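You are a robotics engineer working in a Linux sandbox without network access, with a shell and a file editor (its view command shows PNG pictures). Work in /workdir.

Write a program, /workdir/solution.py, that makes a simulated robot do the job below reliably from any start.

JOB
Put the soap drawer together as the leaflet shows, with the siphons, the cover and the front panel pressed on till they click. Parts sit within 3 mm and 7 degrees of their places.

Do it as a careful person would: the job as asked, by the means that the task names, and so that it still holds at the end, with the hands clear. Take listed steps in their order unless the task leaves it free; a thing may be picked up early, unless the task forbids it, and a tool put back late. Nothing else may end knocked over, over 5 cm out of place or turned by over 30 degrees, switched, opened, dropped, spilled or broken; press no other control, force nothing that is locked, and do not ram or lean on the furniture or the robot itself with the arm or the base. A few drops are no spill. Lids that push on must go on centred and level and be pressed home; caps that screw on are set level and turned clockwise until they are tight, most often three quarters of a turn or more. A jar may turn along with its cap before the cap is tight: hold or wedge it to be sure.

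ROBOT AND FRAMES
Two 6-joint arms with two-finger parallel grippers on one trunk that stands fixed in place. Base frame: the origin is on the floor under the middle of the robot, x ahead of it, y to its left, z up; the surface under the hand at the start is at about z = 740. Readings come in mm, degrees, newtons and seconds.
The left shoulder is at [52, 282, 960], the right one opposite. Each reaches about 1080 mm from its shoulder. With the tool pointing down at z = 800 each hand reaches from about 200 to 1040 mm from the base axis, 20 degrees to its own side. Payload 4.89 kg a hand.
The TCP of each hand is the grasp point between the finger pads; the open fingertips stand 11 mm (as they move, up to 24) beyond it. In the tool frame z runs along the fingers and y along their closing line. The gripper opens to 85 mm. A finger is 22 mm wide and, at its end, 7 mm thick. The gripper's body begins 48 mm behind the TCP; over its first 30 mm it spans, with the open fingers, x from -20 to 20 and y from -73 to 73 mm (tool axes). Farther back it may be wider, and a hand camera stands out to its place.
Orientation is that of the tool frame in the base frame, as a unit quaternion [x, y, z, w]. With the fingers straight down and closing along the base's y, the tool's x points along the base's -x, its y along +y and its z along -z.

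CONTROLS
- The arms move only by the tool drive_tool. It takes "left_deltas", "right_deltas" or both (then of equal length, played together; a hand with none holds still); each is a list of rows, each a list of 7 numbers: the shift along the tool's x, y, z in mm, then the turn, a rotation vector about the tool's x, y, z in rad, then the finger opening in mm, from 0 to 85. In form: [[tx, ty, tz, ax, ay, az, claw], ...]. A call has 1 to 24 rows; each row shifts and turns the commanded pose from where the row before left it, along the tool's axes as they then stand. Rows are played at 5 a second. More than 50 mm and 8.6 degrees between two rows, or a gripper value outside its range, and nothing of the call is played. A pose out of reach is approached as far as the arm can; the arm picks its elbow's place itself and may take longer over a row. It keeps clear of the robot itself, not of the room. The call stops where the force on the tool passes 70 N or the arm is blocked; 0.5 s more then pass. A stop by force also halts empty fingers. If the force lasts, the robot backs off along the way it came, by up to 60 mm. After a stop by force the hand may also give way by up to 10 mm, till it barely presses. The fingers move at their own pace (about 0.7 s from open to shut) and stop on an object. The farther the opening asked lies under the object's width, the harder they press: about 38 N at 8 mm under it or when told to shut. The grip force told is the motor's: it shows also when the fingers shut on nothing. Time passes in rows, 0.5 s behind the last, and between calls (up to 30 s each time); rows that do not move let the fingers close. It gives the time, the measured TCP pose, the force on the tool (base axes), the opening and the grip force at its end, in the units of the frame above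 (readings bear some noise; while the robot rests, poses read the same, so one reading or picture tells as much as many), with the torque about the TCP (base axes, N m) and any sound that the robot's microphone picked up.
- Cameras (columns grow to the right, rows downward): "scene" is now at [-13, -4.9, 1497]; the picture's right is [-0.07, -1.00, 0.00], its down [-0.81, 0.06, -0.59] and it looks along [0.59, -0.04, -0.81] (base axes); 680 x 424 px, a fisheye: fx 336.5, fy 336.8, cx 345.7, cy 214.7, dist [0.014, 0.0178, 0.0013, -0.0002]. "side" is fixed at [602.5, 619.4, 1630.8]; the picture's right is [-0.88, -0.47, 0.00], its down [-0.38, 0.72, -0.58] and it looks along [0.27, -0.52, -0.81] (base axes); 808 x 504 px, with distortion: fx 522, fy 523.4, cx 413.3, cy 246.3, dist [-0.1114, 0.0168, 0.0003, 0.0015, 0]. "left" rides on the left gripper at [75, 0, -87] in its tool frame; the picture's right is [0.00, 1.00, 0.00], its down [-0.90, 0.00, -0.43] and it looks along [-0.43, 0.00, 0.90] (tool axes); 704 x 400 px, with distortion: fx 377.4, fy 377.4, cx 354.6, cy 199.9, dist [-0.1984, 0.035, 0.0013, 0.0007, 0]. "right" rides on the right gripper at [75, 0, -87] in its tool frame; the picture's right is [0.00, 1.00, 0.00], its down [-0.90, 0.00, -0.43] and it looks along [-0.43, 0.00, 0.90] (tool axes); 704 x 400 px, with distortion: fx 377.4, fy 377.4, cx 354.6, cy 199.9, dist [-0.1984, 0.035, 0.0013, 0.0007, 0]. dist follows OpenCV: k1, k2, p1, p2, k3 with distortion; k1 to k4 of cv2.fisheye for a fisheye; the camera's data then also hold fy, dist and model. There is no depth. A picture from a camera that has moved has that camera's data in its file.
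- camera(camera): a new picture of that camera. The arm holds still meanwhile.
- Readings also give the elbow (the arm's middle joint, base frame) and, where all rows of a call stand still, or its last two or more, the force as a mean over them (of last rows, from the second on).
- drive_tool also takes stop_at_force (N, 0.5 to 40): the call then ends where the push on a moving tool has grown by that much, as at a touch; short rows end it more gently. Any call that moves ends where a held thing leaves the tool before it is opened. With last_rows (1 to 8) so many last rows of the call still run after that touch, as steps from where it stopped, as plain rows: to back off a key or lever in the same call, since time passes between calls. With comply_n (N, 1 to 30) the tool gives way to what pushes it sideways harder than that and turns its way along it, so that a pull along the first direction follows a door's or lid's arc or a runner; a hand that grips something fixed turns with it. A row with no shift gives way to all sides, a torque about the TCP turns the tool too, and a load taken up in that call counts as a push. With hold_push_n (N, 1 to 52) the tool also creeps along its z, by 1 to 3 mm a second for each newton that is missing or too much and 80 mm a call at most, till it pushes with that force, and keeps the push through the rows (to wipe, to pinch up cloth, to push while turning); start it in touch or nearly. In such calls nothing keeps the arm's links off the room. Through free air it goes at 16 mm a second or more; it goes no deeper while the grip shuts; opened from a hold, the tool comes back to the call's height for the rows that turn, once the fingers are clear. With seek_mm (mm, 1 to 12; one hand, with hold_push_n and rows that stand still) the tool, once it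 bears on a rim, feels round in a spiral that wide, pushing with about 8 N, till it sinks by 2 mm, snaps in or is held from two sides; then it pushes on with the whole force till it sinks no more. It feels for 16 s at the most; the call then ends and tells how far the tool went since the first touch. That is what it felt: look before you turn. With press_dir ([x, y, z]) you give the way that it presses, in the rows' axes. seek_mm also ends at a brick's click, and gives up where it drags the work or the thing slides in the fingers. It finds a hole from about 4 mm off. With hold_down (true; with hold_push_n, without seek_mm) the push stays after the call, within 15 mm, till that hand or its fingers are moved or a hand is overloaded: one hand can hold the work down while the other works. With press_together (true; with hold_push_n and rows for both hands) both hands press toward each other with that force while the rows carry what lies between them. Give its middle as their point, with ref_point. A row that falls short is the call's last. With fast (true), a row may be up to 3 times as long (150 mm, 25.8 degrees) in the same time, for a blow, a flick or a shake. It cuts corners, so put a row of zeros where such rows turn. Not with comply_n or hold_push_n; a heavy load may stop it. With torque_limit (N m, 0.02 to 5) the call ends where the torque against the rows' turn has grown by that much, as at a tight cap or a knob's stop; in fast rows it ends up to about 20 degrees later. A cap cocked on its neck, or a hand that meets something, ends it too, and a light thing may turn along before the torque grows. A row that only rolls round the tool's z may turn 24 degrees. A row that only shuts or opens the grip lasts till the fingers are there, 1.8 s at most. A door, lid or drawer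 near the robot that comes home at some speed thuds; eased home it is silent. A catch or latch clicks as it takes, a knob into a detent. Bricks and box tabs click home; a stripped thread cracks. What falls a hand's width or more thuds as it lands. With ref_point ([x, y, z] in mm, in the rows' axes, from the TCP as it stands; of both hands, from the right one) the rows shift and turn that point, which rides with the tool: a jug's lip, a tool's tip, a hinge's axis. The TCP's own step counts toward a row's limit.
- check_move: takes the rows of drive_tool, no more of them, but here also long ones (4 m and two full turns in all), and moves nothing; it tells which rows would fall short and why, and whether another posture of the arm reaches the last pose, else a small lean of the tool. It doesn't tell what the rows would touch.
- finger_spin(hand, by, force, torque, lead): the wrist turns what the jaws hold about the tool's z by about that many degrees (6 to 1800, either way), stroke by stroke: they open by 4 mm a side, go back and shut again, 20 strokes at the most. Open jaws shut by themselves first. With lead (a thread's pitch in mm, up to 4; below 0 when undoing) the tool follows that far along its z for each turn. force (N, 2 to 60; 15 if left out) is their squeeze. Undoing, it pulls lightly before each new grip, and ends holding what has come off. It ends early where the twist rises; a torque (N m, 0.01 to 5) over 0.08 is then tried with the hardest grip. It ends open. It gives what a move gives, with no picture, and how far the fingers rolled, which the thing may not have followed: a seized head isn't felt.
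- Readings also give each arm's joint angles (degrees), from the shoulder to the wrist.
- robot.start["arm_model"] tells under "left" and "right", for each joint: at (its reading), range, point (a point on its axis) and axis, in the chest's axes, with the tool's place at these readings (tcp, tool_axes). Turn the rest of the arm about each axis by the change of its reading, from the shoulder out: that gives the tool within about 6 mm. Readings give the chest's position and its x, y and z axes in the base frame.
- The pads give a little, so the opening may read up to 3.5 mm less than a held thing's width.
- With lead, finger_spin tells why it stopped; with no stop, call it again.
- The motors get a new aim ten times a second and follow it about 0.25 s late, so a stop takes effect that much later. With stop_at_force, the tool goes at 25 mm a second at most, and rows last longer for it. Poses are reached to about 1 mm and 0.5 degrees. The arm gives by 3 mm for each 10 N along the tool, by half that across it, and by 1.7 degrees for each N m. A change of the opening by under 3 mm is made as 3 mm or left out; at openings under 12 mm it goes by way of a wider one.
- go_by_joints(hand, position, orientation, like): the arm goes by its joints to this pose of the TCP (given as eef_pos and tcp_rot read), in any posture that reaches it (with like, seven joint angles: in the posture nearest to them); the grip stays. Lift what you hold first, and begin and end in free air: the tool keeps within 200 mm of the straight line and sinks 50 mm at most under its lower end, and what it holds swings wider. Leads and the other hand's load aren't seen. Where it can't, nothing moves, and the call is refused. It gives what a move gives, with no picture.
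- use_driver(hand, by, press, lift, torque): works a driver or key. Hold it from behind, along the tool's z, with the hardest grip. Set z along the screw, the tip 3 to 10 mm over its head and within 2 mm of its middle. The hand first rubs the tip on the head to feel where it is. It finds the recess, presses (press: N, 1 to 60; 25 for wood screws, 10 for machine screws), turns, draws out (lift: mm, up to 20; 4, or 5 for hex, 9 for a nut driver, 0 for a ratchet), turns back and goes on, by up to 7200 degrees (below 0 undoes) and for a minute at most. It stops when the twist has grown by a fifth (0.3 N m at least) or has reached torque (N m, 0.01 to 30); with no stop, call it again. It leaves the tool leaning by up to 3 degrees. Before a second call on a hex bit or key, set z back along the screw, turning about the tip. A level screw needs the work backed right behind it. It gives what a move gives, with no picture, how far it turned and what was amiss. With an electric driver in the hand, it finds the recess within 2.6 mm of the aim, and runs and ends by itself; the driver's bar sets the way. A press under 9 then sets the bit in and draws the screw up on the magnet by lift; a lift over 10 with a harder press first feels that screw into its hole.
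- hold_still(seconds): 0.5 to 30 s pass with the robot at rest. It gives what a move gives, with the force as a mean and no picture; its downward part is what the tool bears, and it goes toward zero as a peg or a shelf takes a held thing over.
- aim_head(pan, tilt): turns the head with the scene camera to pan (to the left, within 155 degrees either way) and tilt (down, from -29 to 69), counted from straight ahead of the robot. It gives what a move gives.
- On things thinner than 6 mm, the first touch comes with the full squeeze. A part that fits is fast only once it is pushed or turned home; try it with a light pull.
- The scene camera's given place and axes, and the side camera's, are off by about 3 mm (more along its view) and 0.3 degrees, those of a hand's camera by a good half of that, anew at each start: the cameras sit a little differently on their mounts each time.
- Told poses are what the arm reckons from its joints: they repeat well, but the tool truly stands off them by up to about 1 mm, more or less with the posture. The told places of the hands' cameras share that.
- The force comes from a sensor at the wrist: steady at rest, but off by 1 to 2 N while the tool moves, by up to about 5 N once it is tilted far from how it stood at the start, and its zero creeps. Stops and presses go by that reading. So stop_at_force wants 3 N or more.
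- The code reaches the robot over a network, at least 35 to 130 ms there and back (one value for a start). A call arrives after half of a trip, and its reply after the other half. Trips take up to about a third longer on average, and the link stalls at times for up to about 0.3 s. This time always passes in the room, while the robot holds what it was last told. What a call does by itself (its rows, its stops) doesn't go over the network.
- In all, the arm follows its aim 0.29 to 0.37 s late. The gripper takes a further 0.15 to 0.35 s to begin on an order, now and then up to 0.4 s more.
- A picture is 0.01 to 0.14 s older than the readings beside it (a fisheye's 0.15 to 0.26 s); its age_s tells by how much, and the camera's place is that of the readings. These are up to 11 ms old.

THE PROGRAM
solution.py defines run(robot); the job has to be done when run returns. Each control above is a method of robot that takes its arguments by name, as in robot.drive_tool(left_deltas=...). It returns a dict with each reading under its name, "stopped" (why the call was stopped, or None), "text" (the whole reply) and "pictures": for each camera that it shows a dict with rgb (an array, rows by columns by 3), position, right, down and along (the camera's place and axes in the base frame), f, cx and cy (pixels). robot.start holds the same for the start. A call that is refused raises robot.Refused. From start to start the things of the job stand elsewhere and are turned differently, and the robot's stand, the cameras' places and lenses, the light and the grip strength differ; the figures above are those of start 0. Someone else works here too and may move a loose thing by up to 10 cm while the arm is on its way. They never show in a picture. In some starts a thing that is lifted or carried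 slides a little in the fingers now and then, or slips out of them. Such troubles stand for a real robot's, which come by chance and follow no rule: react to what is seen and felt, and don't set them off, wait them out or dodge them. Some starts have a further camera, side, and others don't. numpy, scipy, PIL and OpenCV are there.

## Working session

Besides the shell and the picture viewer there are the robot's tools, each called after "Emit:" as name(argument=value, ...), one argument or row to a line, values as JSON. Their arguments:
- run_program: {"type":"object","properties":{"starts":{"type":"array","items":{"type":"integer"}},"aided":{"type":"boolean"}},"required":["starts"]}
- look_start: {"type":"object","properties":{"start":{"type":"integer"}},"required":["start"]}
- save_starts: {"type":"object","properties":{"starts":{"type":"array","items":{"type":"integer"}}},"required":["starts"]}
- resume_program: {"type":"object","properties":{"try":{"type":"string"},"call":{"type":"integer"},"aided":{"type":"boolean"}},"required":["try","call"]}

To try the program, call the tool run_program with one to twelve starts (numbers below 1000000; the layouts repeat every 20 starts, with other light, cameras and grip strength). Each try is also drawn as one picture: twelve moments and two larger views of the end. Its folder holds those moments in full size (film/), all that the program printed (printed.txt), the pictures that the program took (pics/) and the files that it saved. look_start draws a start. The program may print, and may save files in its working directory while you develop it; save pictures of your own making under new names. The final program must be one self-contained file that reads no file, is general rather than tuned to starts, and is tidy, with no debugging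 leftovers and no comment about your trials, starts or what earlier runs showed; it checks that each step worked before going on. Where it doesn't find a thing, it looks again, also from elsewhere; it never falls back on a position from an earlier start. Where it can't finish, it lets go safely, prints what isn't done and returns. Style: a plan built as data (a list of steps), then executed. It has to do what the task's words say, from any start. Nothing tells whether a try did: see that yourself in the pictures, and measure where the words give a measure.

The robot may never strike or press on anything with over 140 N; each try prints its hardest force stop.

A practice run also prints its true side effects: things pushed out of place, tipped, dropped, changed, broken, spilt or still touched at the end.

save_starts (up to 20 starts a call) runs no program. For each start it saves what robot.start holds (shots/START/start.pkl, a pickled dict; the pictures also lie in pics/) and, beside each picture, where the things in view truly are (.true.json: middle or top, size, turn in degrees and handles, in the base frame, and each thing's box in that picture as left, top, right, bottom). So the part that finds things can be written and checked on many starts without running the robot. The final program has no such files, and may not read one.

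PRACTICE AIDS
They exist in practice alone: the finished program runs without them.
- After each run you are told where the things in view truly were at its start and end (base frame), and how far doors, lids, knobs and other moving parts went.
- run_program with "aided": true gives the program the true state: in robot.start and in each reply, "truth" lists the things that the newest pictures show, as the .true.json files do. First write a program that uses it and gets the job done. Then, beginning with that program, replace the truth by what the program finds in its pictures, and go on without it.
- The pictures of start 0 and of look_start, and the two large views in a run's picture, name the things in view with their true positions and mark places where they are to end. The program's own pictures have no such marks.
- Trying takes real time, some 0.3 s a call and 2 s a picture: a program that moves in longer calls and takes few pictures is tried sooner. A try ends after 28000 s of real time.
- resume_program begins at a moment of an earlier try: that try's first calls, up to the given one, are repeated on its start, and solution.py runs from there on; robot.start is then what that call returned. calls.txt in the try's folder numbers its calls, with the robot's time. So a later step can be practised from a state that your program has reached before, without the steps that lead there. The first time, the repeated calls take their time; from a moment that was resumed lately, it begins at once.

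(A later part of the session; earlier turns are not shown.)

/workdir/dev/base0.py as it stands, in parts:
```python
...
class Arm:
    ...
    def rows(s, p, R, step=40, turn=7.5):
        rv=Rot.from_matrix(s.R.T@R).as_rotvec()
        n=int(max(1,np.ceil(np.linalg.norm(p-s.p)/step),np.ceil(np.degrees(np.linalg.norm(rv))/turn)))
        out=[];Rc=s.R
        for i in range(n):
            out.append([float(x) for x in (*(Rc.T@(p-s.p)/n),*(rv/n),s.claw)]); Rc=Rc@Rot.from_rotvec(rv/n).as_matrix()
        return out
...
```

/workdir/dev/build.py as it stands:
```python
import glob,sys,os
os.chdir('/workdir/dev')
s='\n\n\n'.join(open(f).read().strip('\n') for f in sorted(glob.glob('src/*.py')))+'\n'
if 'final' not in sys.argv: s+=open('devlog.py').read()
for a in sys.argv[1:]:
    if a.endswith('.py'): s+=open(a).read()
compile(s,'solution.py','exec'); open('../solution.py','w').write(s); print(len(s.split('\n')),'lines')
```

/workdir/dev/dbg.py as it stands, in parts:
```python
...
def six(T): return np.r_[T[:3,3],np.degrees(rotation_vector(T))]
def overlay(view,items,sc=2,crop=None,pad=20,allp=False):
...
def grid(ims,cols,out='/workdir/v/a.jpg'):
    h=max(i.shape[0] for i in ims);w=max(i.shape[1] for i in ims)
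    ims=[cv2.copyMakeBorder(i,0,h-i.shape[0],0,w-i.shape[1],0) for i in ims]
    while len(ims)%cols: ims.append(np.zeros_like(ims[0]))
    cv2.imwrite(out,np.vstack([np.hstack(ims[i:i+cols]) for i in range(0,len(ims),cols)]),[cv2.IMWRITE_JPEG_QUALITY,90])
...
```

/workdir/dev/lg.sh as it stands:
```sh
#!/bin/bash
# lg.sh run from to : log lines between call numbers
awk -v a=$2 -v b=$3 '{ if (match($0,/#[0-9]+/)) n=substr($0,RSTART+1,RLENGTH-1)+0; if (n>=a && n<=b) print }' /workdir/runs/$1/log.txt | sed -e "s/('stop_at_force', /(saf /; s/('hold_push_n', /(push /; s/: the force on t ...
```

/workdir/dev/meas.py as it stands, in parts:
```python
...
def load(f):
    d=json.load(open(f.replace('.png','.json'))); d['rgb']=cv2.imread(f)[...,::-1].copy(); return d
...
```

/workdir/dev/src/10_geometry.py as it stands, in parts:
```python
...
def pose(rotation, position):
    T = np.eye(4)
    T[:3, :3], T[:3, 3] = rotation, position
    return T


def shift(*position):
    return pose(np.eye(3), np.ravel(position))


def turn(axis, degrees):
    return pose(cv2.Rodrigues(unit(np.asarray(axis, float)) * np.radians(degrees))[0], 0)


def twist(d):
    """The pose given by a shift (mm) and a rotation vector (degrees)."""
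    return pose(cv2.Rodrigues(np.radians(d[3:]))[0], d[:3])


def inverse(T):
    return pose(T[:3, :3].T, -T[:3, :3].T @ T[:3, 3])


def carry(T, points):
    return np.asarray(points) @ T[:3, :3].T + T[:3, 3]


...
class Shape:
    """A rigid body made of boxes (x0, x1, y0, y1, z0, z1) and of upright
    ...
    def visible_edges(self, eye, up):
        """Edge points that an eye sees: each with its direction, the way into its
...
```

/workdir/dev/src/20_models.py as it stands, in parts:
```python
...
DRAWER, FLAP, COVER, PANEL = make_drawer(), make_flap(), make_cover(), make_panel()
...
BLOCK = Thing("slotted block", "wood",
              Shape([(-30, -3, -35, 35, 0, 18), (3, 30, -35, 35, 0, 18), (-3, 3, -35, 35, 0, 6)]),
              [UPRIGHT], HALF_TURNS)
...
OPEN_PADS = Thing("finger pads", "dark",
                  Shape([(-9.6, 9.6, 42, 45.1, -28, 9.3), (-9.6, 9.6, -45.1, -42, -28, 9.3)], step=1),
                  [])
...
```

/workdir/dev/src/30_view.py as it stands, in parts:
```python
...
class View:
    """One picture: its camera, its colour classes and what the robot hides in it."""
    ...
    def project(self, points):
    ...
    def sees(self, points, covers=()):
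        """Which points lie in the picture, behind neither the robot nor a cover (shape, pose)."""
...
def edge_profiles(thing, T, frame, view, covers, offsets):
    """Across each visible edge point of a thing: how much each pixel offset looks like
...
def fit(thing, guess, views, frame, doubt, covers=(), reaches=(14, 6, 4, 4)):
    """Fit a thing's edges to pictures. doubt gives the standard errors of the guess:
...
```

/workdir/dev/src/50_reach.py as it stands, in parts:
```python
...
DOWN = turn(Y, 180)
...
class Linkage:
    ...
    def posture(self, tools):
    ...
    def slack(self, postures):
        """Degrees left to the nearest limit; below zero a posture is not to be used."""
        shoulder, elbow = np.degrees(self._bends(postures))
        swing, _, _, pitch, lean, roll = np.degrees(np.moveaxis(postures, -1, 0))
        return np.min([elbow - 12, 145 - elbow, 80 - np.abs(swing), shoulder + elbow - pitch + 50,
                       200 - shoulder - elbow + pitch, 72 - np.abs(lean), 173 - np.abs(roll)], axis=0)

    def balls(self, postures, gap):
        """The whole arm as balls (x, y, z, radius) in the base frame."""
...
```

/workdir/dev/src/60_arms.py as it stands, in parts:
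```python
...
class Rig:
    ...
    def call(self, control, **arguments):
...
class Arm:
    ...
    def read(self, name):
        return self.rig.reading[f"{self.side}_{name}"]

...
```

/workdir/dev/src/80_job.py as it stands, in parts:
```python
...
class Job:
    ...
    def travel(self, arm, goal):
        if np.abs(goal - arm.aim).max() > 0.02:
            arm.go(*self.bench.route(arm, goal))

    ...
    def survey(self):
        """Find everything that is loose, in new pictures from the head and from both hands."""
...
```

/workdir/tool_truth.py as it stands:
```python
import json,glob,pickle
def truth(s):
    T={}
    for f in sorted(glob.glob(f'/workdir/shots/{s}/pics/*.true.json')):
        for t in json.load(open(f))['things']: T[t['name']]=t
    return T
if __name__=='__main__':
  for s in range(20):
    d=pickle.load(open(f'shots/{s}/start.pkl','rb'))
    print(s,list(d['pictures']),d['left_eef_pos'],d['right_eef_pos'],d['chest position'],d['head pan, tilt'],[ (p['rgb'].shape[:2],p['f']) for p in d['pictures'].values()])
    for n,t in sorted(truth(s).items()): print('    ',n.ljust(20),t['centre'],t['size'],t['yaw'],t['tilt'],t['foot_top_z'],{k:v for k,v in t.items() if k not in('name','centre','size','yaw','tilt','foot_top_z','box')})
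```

View /workdir/v/a.jpg

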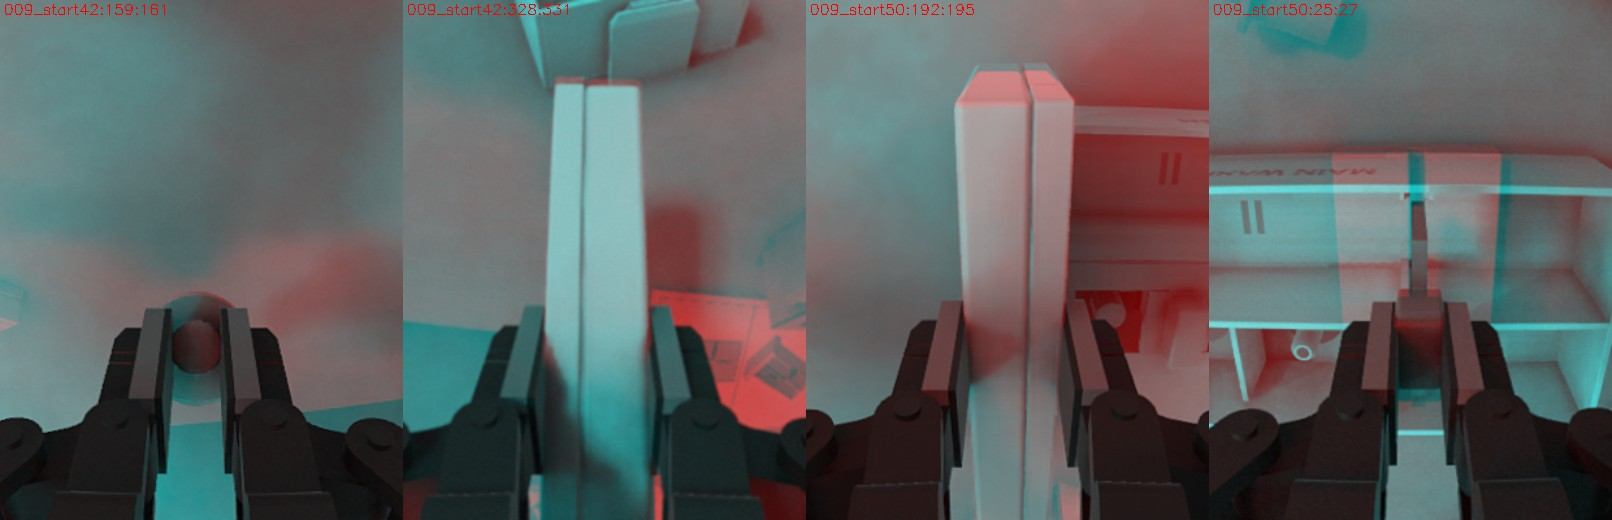

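```bash
cd /workdir/dev && cat > e4.py <<'E'

def run(robot):
    job = Job(robot); job.survey(); L = job.bench.loose; out = []
    arm = job.rig.arms[0]
    for name, c, h in (('flap', carry(L[FLAP], FLAP.shape.middle), 55), ('front panel', carry(L[PANEL], [0, 0, 50]), 75), ('ribs', carry(L[DRAWER], [-30, -27, 45]), 45), ('rail', carry(L[DRAWER], [116, 0, 45]), 45)):
        for yaw, lean in [(y, l) for y in range(-180, 180, 30) for l in ((25,) if y % 60 else (0,))]:
            T = shift(c) @ turn(Z, yaw) @ turn(Y, -lean) @ shift(0, 0, h) @ DOWN
            if arm.linkage.slack(arm.linkage.posture(T)) < 0: continue
            try: job.travel(arm, T)
            except Mishap: continue
            p = job.rig.call('camera', camera=arm.side)['pictures'][arm.side]
            out.append((name, arm.tool, p, arm.balls()))
    _pickle.dump(({t.name: T for t, T in L.items()}, out, job.rig.table_hues), open('cal.pkl', 'wb'))
E
python3 build.py e4.py
```

```text
1334 lines
```

Emit:
run_program(
  starts=[25],
)

```text
start 25: the program ran to its end; ended at 205 s after 106 calls; force stops 0; side effects: none; picture: runs/011_start25/film.png
truly, at the start (base frame, mm): soap drawer middle [675.0, 88.0, 767.0], turned 10.0 degrees; liquid flap middle [805.0, 245.0, 771.0], turned -72.0 degrees; softener siphon middle [637.0, 253.0, 755.0], turned 162.0 degrees; bleach siphon middle [563.0, 299.0, 763.0], turned -85.0 degrees; siphon cover middle [689.0, -140.0, 751.0], turned -149.0 degrees; drawer front panel middle [570.0, -92.0, 776.0], turned -168.0 degrees; slotted block middle [805.0, 245.0, 749.0], turned -72.0 degrees
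truly, at the end (base frame, mm): soap drawer middle [675.0, 88.0, 767.0], turned 10.0 degrees; liquid flap middle [805.0, 245.0, 771.0], turned -72.0 degrees; softener siphon middle [637.0, 253.0, 755.0], turned 162.0 degrees; bleach siphon middle [563.0, 299.0, 763.0], turned -85.0 degrees; siphon cover middle [689.0, -140.0, 751.0], turned -149.0 degrees; drawer front panel middle [570.0, -92.0, 776.0], turned -168.0 degrees; slotted block middle [805.0, 245.0, 749.0], turned -72.0 degrees; soap drawer leaflet middle [973.0, 136.0, 873.0], turned -89.0 degrees
```

```bash
cd /workdir/dev && cat > geo5.py <<'E'
import sys; sys.argv,args=sys.argv[:1],sys.argv[1:]
__name__='x'; exec(open('sf.py').read())
a=np.radians(25.5); C0=pose(np.array([[0,1,0],[-np.cos(a),0,-np.sin(a)],[-np.sin(a),0,np.cos(a)]]).T,(75,0,-87))
L,out,hues=pickle.load(open('../runs/011_start25/cal.pkl','rb'))
_,tool,pic,_=out[0]; v=View(pic); q=fit(OPEN_PADS,tool,[v],tool,(2,2,3,.01,.01,.01),reaches=(20,12,6,4)); mount=carry(inverse(q.pose),v.eye); print(mount,q.support)
V={}
for n,tool,pic,balls in out:
    v=View(pic,0.0,balls,hues['left']); v.eye=carry(tool,mount); V.setdefault(n,[]).append(v)
P={}
for n,th in (('flap',FLAP),('front panel',PANEL),('ribs',DRAWER),('rail',DRAWER)):
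    T=L[th.name]; q=fit(th,T,V[n],T,(3,3,3,1,1,1),[(BLOCK.shape,L['slotted block'])]); P[n]=q.pose; print(n,len(V[n]),six(q.pose),q.support)
    for v in V[n]:
        F=pose(v.axes.T,q.pose[:3,3]); r=fit(th,q.pose,[v],F,(2,2,.01,.01,.01,.01)); v.eye=v.eye+q.pose[:3,3]-r.pose[:3,3]
if args:
    n=args[0]; th={'flap':FLAP,'front panel':PANEL}.get(n,DRAWER)
    grid([overlay(v,[(th.shape,P[n])],sc=float(args[1]),crop=(500,420)) for v in [V[n][int(i)] for i in args[2:]]],3)
E
python3 geo5.py flap 3.5 0 1 2 3 4 5
```

```text
[ 75.58   0.06 -84.81] 0.805556503230193
flap 9 [804.55 245.56 744.47  -0.31   0.2  -72.31] 0.6282446042760832
front panel 11 [ 570.24  -92.15  739.34    0.85   -0.01 -168.12] 0.7092240911371099
ribs 12 [670.51  87.6  739.63   0.05   0.12   9.81] 0.8054614109164955
rail 11 [670.16  87.49 739.77   0.01   0.15   9.83] 0.7910361559592249
```

View /workdir/v/a.jpg

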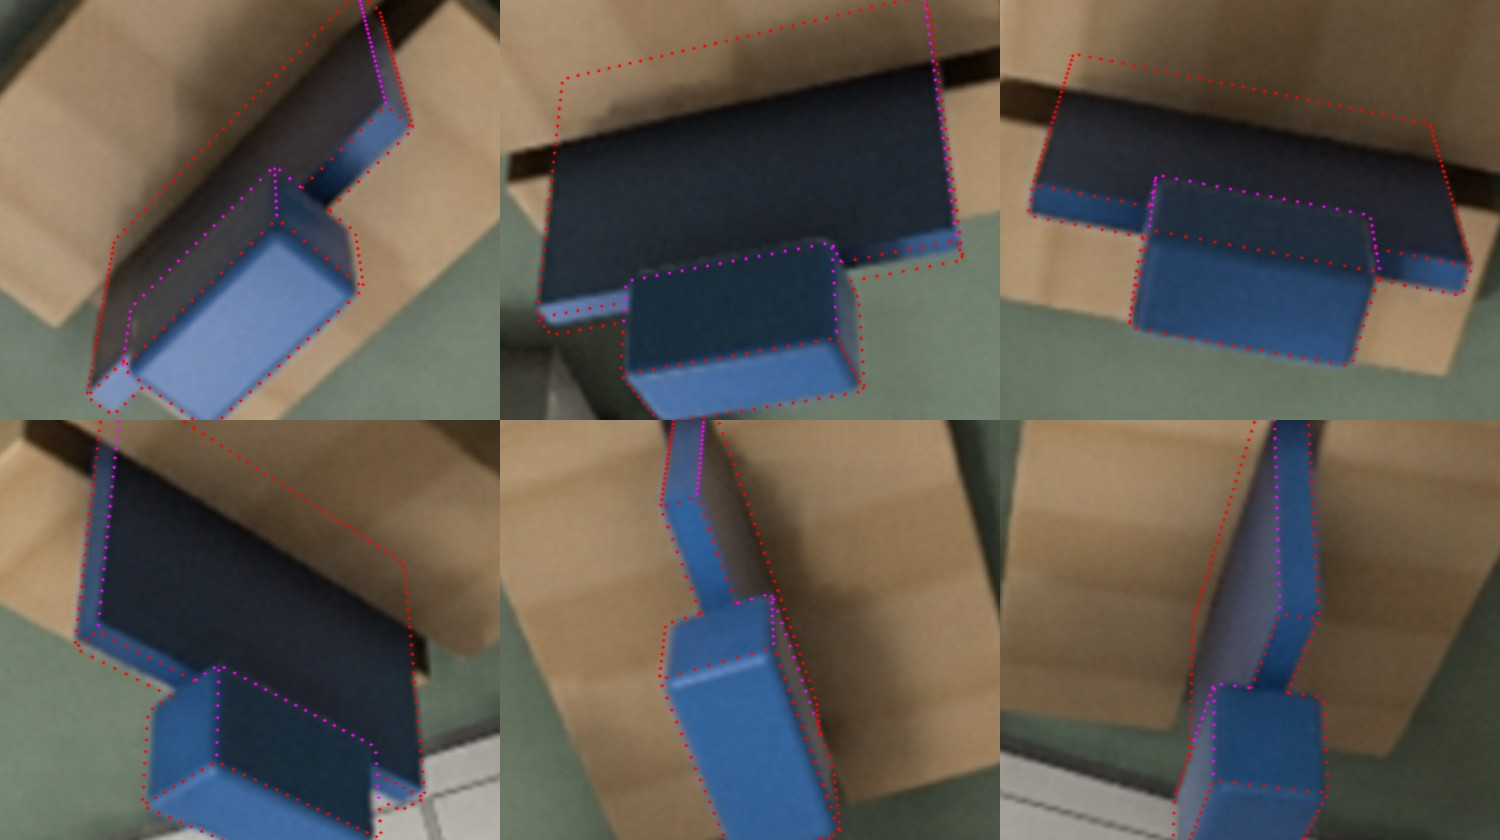

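```bash
cd /workdir/dev && cat > geo6.py <<'E'
exec(open('geo5.py').read())
from scipy.optimize import minimize
import dataclasses
def score(th,T,views,cov,w):
    s=0
    for v in views:
        off=np.arange(-4,4.1,.5); r,_=edge_profiles(th,T,T,v,cov,off); r=r/(r.max(1,keepdims=True)+1.5); s+=((r**2)*np.exp(-.5*(off/w)**2)).sum(1).mean()
    return s
def dims(th,boxes,n,cov,free):
    """least squares on the faces of the boxes"""
    B=np.array(boxes,float); T=P[n]; views=V[n]
    for it,reach in enumerate((7,5,4,3,2.5,2.5)):
        t=dataclasses.replace(th,shape=Shape(B,step=1.2),shading=max(th.shading,.6)); rows=[];rhs=[]
        for vi,v in enumerate(views):
            off=np.arange(-reach,reach+.1,.5); resp,sl=edge_profiles(t,T,T,v,cov,off)
            iT=inverse(T); p,al,inw,top,out=t.shape.visible_edges(carry(iT,v.eye),iT[:3,2]); u=v.sees(carry(T,p),cov)&(out|top); p=p[u]
            k=resp.argmax(1)
            for i in np.flatnonzero((k>0)&(k<len(off)-1)&(resp.max(1)>1.2)):
                a,b,c=resp[i,k[i]-1:k[i]+2]; row=np.zeros(B.size+4+2*len(views))
                for bi,bx in enumerate(B):
                    on=np.abs(bx-np.repeat(p[i],2))<1e-6
                    if on.sum()>=2:
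                        for f in np.flatnonzero(on): row[bi*6+f]=sl[i,f//2]
                        break
                row[B.size:B.size+3]=sl[i,3:6]; row[B.size+3]=1; row[B.size+4+2*vi:B.size+6+2*vi]=v.axes[:2]@T[:3,:3]@sl[i,:3]
                rows.append(row); rhs.append(off[k[i]]+.25*(c-a)/(2*b-a-c))
        A=np.array(rows); y=np.array(rhs); w=np.ones(len(y)); pr=np.r_[np.where(np.ravel(free),.05,1e6),[1,1,1,100],np.full(2*len(views),30)]
        for _ in range(8): x=np.linalg.solve(A.T@(A*w[:,None])+np.diag(pr),A.T@(w*y)); w=1/(1+((A@x-y)/.6)**2)
        B=B+x[:B.size].reshape(-1,6); T=T@twist(np.r_[0,0,0,x[B.size:B.size+3]])
        for vi,v in enumerate(views): v.eye=v.eye-x[B.size+4+2*vi:B.size+6+2*vi]@v.axes[:2]*(it>10)
    print(n,six(T),'bias',x[B.size+3].round(2),'res',np.median(abs(A@x-y)).round(2)); print(B); return B,T
for n,tool,pic,balls in []: pass
i=0
for n in V:
    for v in V[n]: v.eye=carry(out[i][1],mount); i+=1
dims(FLAP,[(-1.7,1.7,-25,25,0,36.5),(-6,6,-12,12,37,51)],'flap',[(BLOCK.shape,L['slotted block'])],np.ones(12))
B,T=dims(PANEL,[(-11.8,-2.5,-75,75,0,72),(-2,11.8,-75,75,0,72)],'front panel',[],[1,0,1,1,1,1,0,1,1,1,1,1])
def crop(v,T,c,sc,sh=None):
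    im=overlay(v,[(sh,T)],sc=sc) if sh else cv2.resize(np.uint8(v.rgb[...,::-1]),None,fx=sc,fy=sc,interpolation=cv2.INTER_CUBIC)
    return cv2.getRectSubPix(im,(400,340),tuple(map(float,v.project(carry(T,c))*sc)))
grid([crop(V['ribs'][i],P['ribs'],[-30,-27,45],2.6) for i in (0,2,3,5)]+[crop(V['rail'][i],P['rail'],[116,0,40],2.4) for i in (0,2,3,5)],4)
E
python3 geo6.py; python3 -c "
from tool_truth import truth
for k,v in truth(5).items(): print(k,v.get('size'))"
```

```text
[ 75.58   0.06 -84.81] 0.805556503230193
flap 9 [804.55 245.56 744.47  -0.31   0.2  -72.31] 0.6282446042760832
front panel 11 [ 570.24  -92.15  739.34    0.85   -0.01 -168.12] 0.7092240911371099
ribs 12 [670.51  87.6  739.63   0.05   0.12   9.81] 0.8054614109164955
rail 11 [670.16  87.49 739.77   0.01   0.15   9.83] 0.7910361559592249
flap [804.55 245.56 744.47  -0.31  -0.4  -72.22] bias 0.02 res 0.23
[[ -1.68   2.3  -24.88  25.15   0.    37.24]
 [ -4.94   6.11 -11.49  11.5   37.9   50.82]]
front panel [ 570.24  -92.15  739.34   -0.08   -0.05 -168.1 ] bias -0.73 res 0.19
[[-10.93  -2.5  -75.    74.91   0.74  72.6 ]
 [ -2.    12.61 -74.27  74.39   1.91  72.53]]
soap drawer [228.0, 112.0, 55.0]
liquid flap [12.0, 50.0, 50.0]
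softener siphon [32.0, 32.0, 46.0]
bleach siphon [32.0, 32.0, 46.0]
siphon cover [121.0, 57.0, 23.0]
drawer front panel [24.0, 150.0, 72.0]
slotted block [60.0, 70.0, 18.0]
```

View /workdir/v/a.jpg

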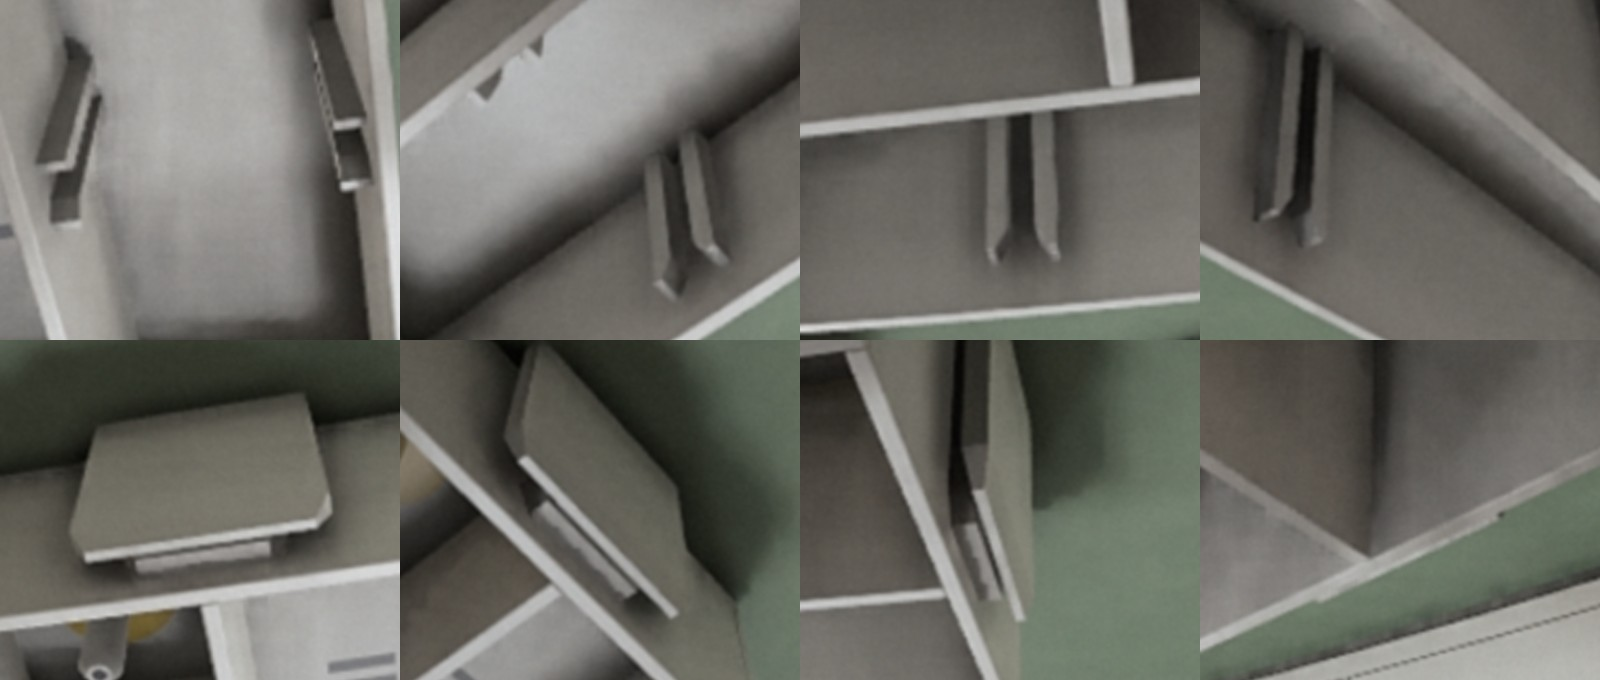

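```bash
cd /workdir && dev/lg.sh 009_start46 110 118 130;  dev/lg.sh 009_start46 133 134 130; dev/lg.sh 009_start46 147 170 150 | grep -v "find"; grep -h "out of reach\|blocked\|fell short" runs/00[89]*/log.txt | cut -c1-250 | head -5
```

```text
 #110 t253.1 r rows6 [716.2, 76.3, 853.8] F [0.0, -0.2, 0.6] gap 25.5 
 fit#111 drawer u0.94 d [ 1. -1.4 0.1 0. -0. 0.2] at [702.8 102.5 767.7]
 fit#111 blue siphon u0.80 d [ 0.3 -0.4 -2.1 -0.6 -0.5 -0.2] at [716.6 75.2 768. ]
CHECK blue siphon 2.6 0.7
HANDLING yellow siphon ('left', 14, 'lean 0', 'cost 1.9', False)
 #112 t259.2 r rows24 [534.0, -375.9, 1086.0] F [0.2, -0.5, 0.8] gap 25.5 
 #113 t260.8 r rows4 [499.7, -399.6, 1109.7] F [-0.3, -0.4, 0.1] gap 25.5 
 #114 t264.4 l rows14 [556.2, 365.6, 842.8] F [0.0, 0.1, 0.0] gap 26.5 
 fit#115 yellow siphon u0.01 d [ 0.9 1.2 0. 0. -0. -0. ] at [559.5 368.9 761.2]
MISHAP the yellow siphon is not where it was
 #116 t266.6 l rows6 [556.0, 365.6, 893.4] F [0.2, 0.2, -0.5] gap 26.5 
 #117 t270.0 l rows13 [499.4, 399.8, 1109.1] F [0.0, -0.3, -0.5] gap 26.5 
 #133 t320.2 l rows16 [547.1, 365.8, 813.0] F [0.0, 0.8, -0.6] gap 26.0 
 fit#134 yellow siphon u1.00 d [ 0.8 -0.8 -0.6 0.2 -0.5 -1.3] at [495.4 343.6 752. ]
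 #147 t341.5 l rows2 [523.9, 348.6, 795.8] F [0.3, -0.2, -0.7] gap 26.5 
 #148 t343.5 l rows6 [533.3, 382.7, 831.3] F [0.2, -0.3, -1.1] gap 26.5 
 fit#149 yellow siphon u1.00 d [-0.3 -1.6 -0.8 0.9 -0.3 -0. ] at [519.7 338.4 762.2]
HANDLING yellow siphon ('right', 14, 'lean 0', 'cost 1.9', False)
 #150 t348.9 l rows21 [501.2, 400.6, 1109.8] F [0.0, 0.2, -0.7] gap 26.5 
 #151 t350.6 r rows2 [500.5, -400.2, 1110.0] F [-0.6, -0.3, 0.4] gap 26.5 
MISHAP the right arm has no free way
 #154 t354.1 l rows2 [501.2, 400.6, 1109.7] F [0.1, 0.2, -0.4] gap 85.1 
 #155 t358.7 l rows19 [639.3, 169.9, 1120.1] F [0.0, 0.5, -0.6] gap 85.1 
 #157 t361.2 l rows8 [700.4, 290.0, 1119.9] F [0.0, 0.2, -0.3] gap 85.1 
 #159 t365.0 l rows14 [500.3, 400.2, 1110.5] F [0.2, 0.4, -0.2] gap 85.1 
 #160 t367.1 r rows2 [500.5, -400.1, 1110.0] F [-0.4, 0.1, 0.8] gap 84.9 
 #161 t371.7 r rows19 [640.1, -169.8, 1120.3] F [-0.5, -1.2, 2.3] gap 84.9 
 #163 t374.4 r rows8 [700.4, -290.6, 1120.1] F [-0.6, -0.4, 1.8] gap 84.9 
 #165 t378.3 r rows14 [499.5, -400.0, 1110.5] F [-0.4, 0.3, 1.4] gap 84.9 
 fit#165 drawer u0.78 d [1. 2.9 0.2 0. 0. 0.1] at [704.2 100.6 765. ]
 fit#165 drawer u0.96 d [ 0.1 -0.9 0.5 -0. 0. 0. ] at [701.5 103.5 765.4]
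 fit#165 drawer u0.97 d [ 0.3 -0.4 -0.2 -0. -0. -0. ] at [701.8 103. 764.7]
 fit#165 drawer u0.93 d [-0. 0.8 0.4 0. 0. -0.1] at [703. 102.7 765.3]
 fit#165 drawer u0.94 d [-0.4 0.6 0.3 0. 0. -0.1] at [703. 103.1 765.1]
HANDLING yellow siphon ('right', 14, 'lean 0', 'cost 1.9', False)
 #166 t391.8 r rows2 [499.7, -399.9, 1110.4] F [-0.6, 0.0, 1.1] gap 26.5 
MISHAP the right arm has no free way
cpu 74.244075838
  #77 t183.6 r rows7 [632.5, 228.0, 874.5] F [0.9, 1.9, -0.6] gap 12.0  right hand out of reach, approached as far as the arm can: row 4 (row 4: the arm would meet the other arm; short by 8.0 mm and 0.0 degrees)
```

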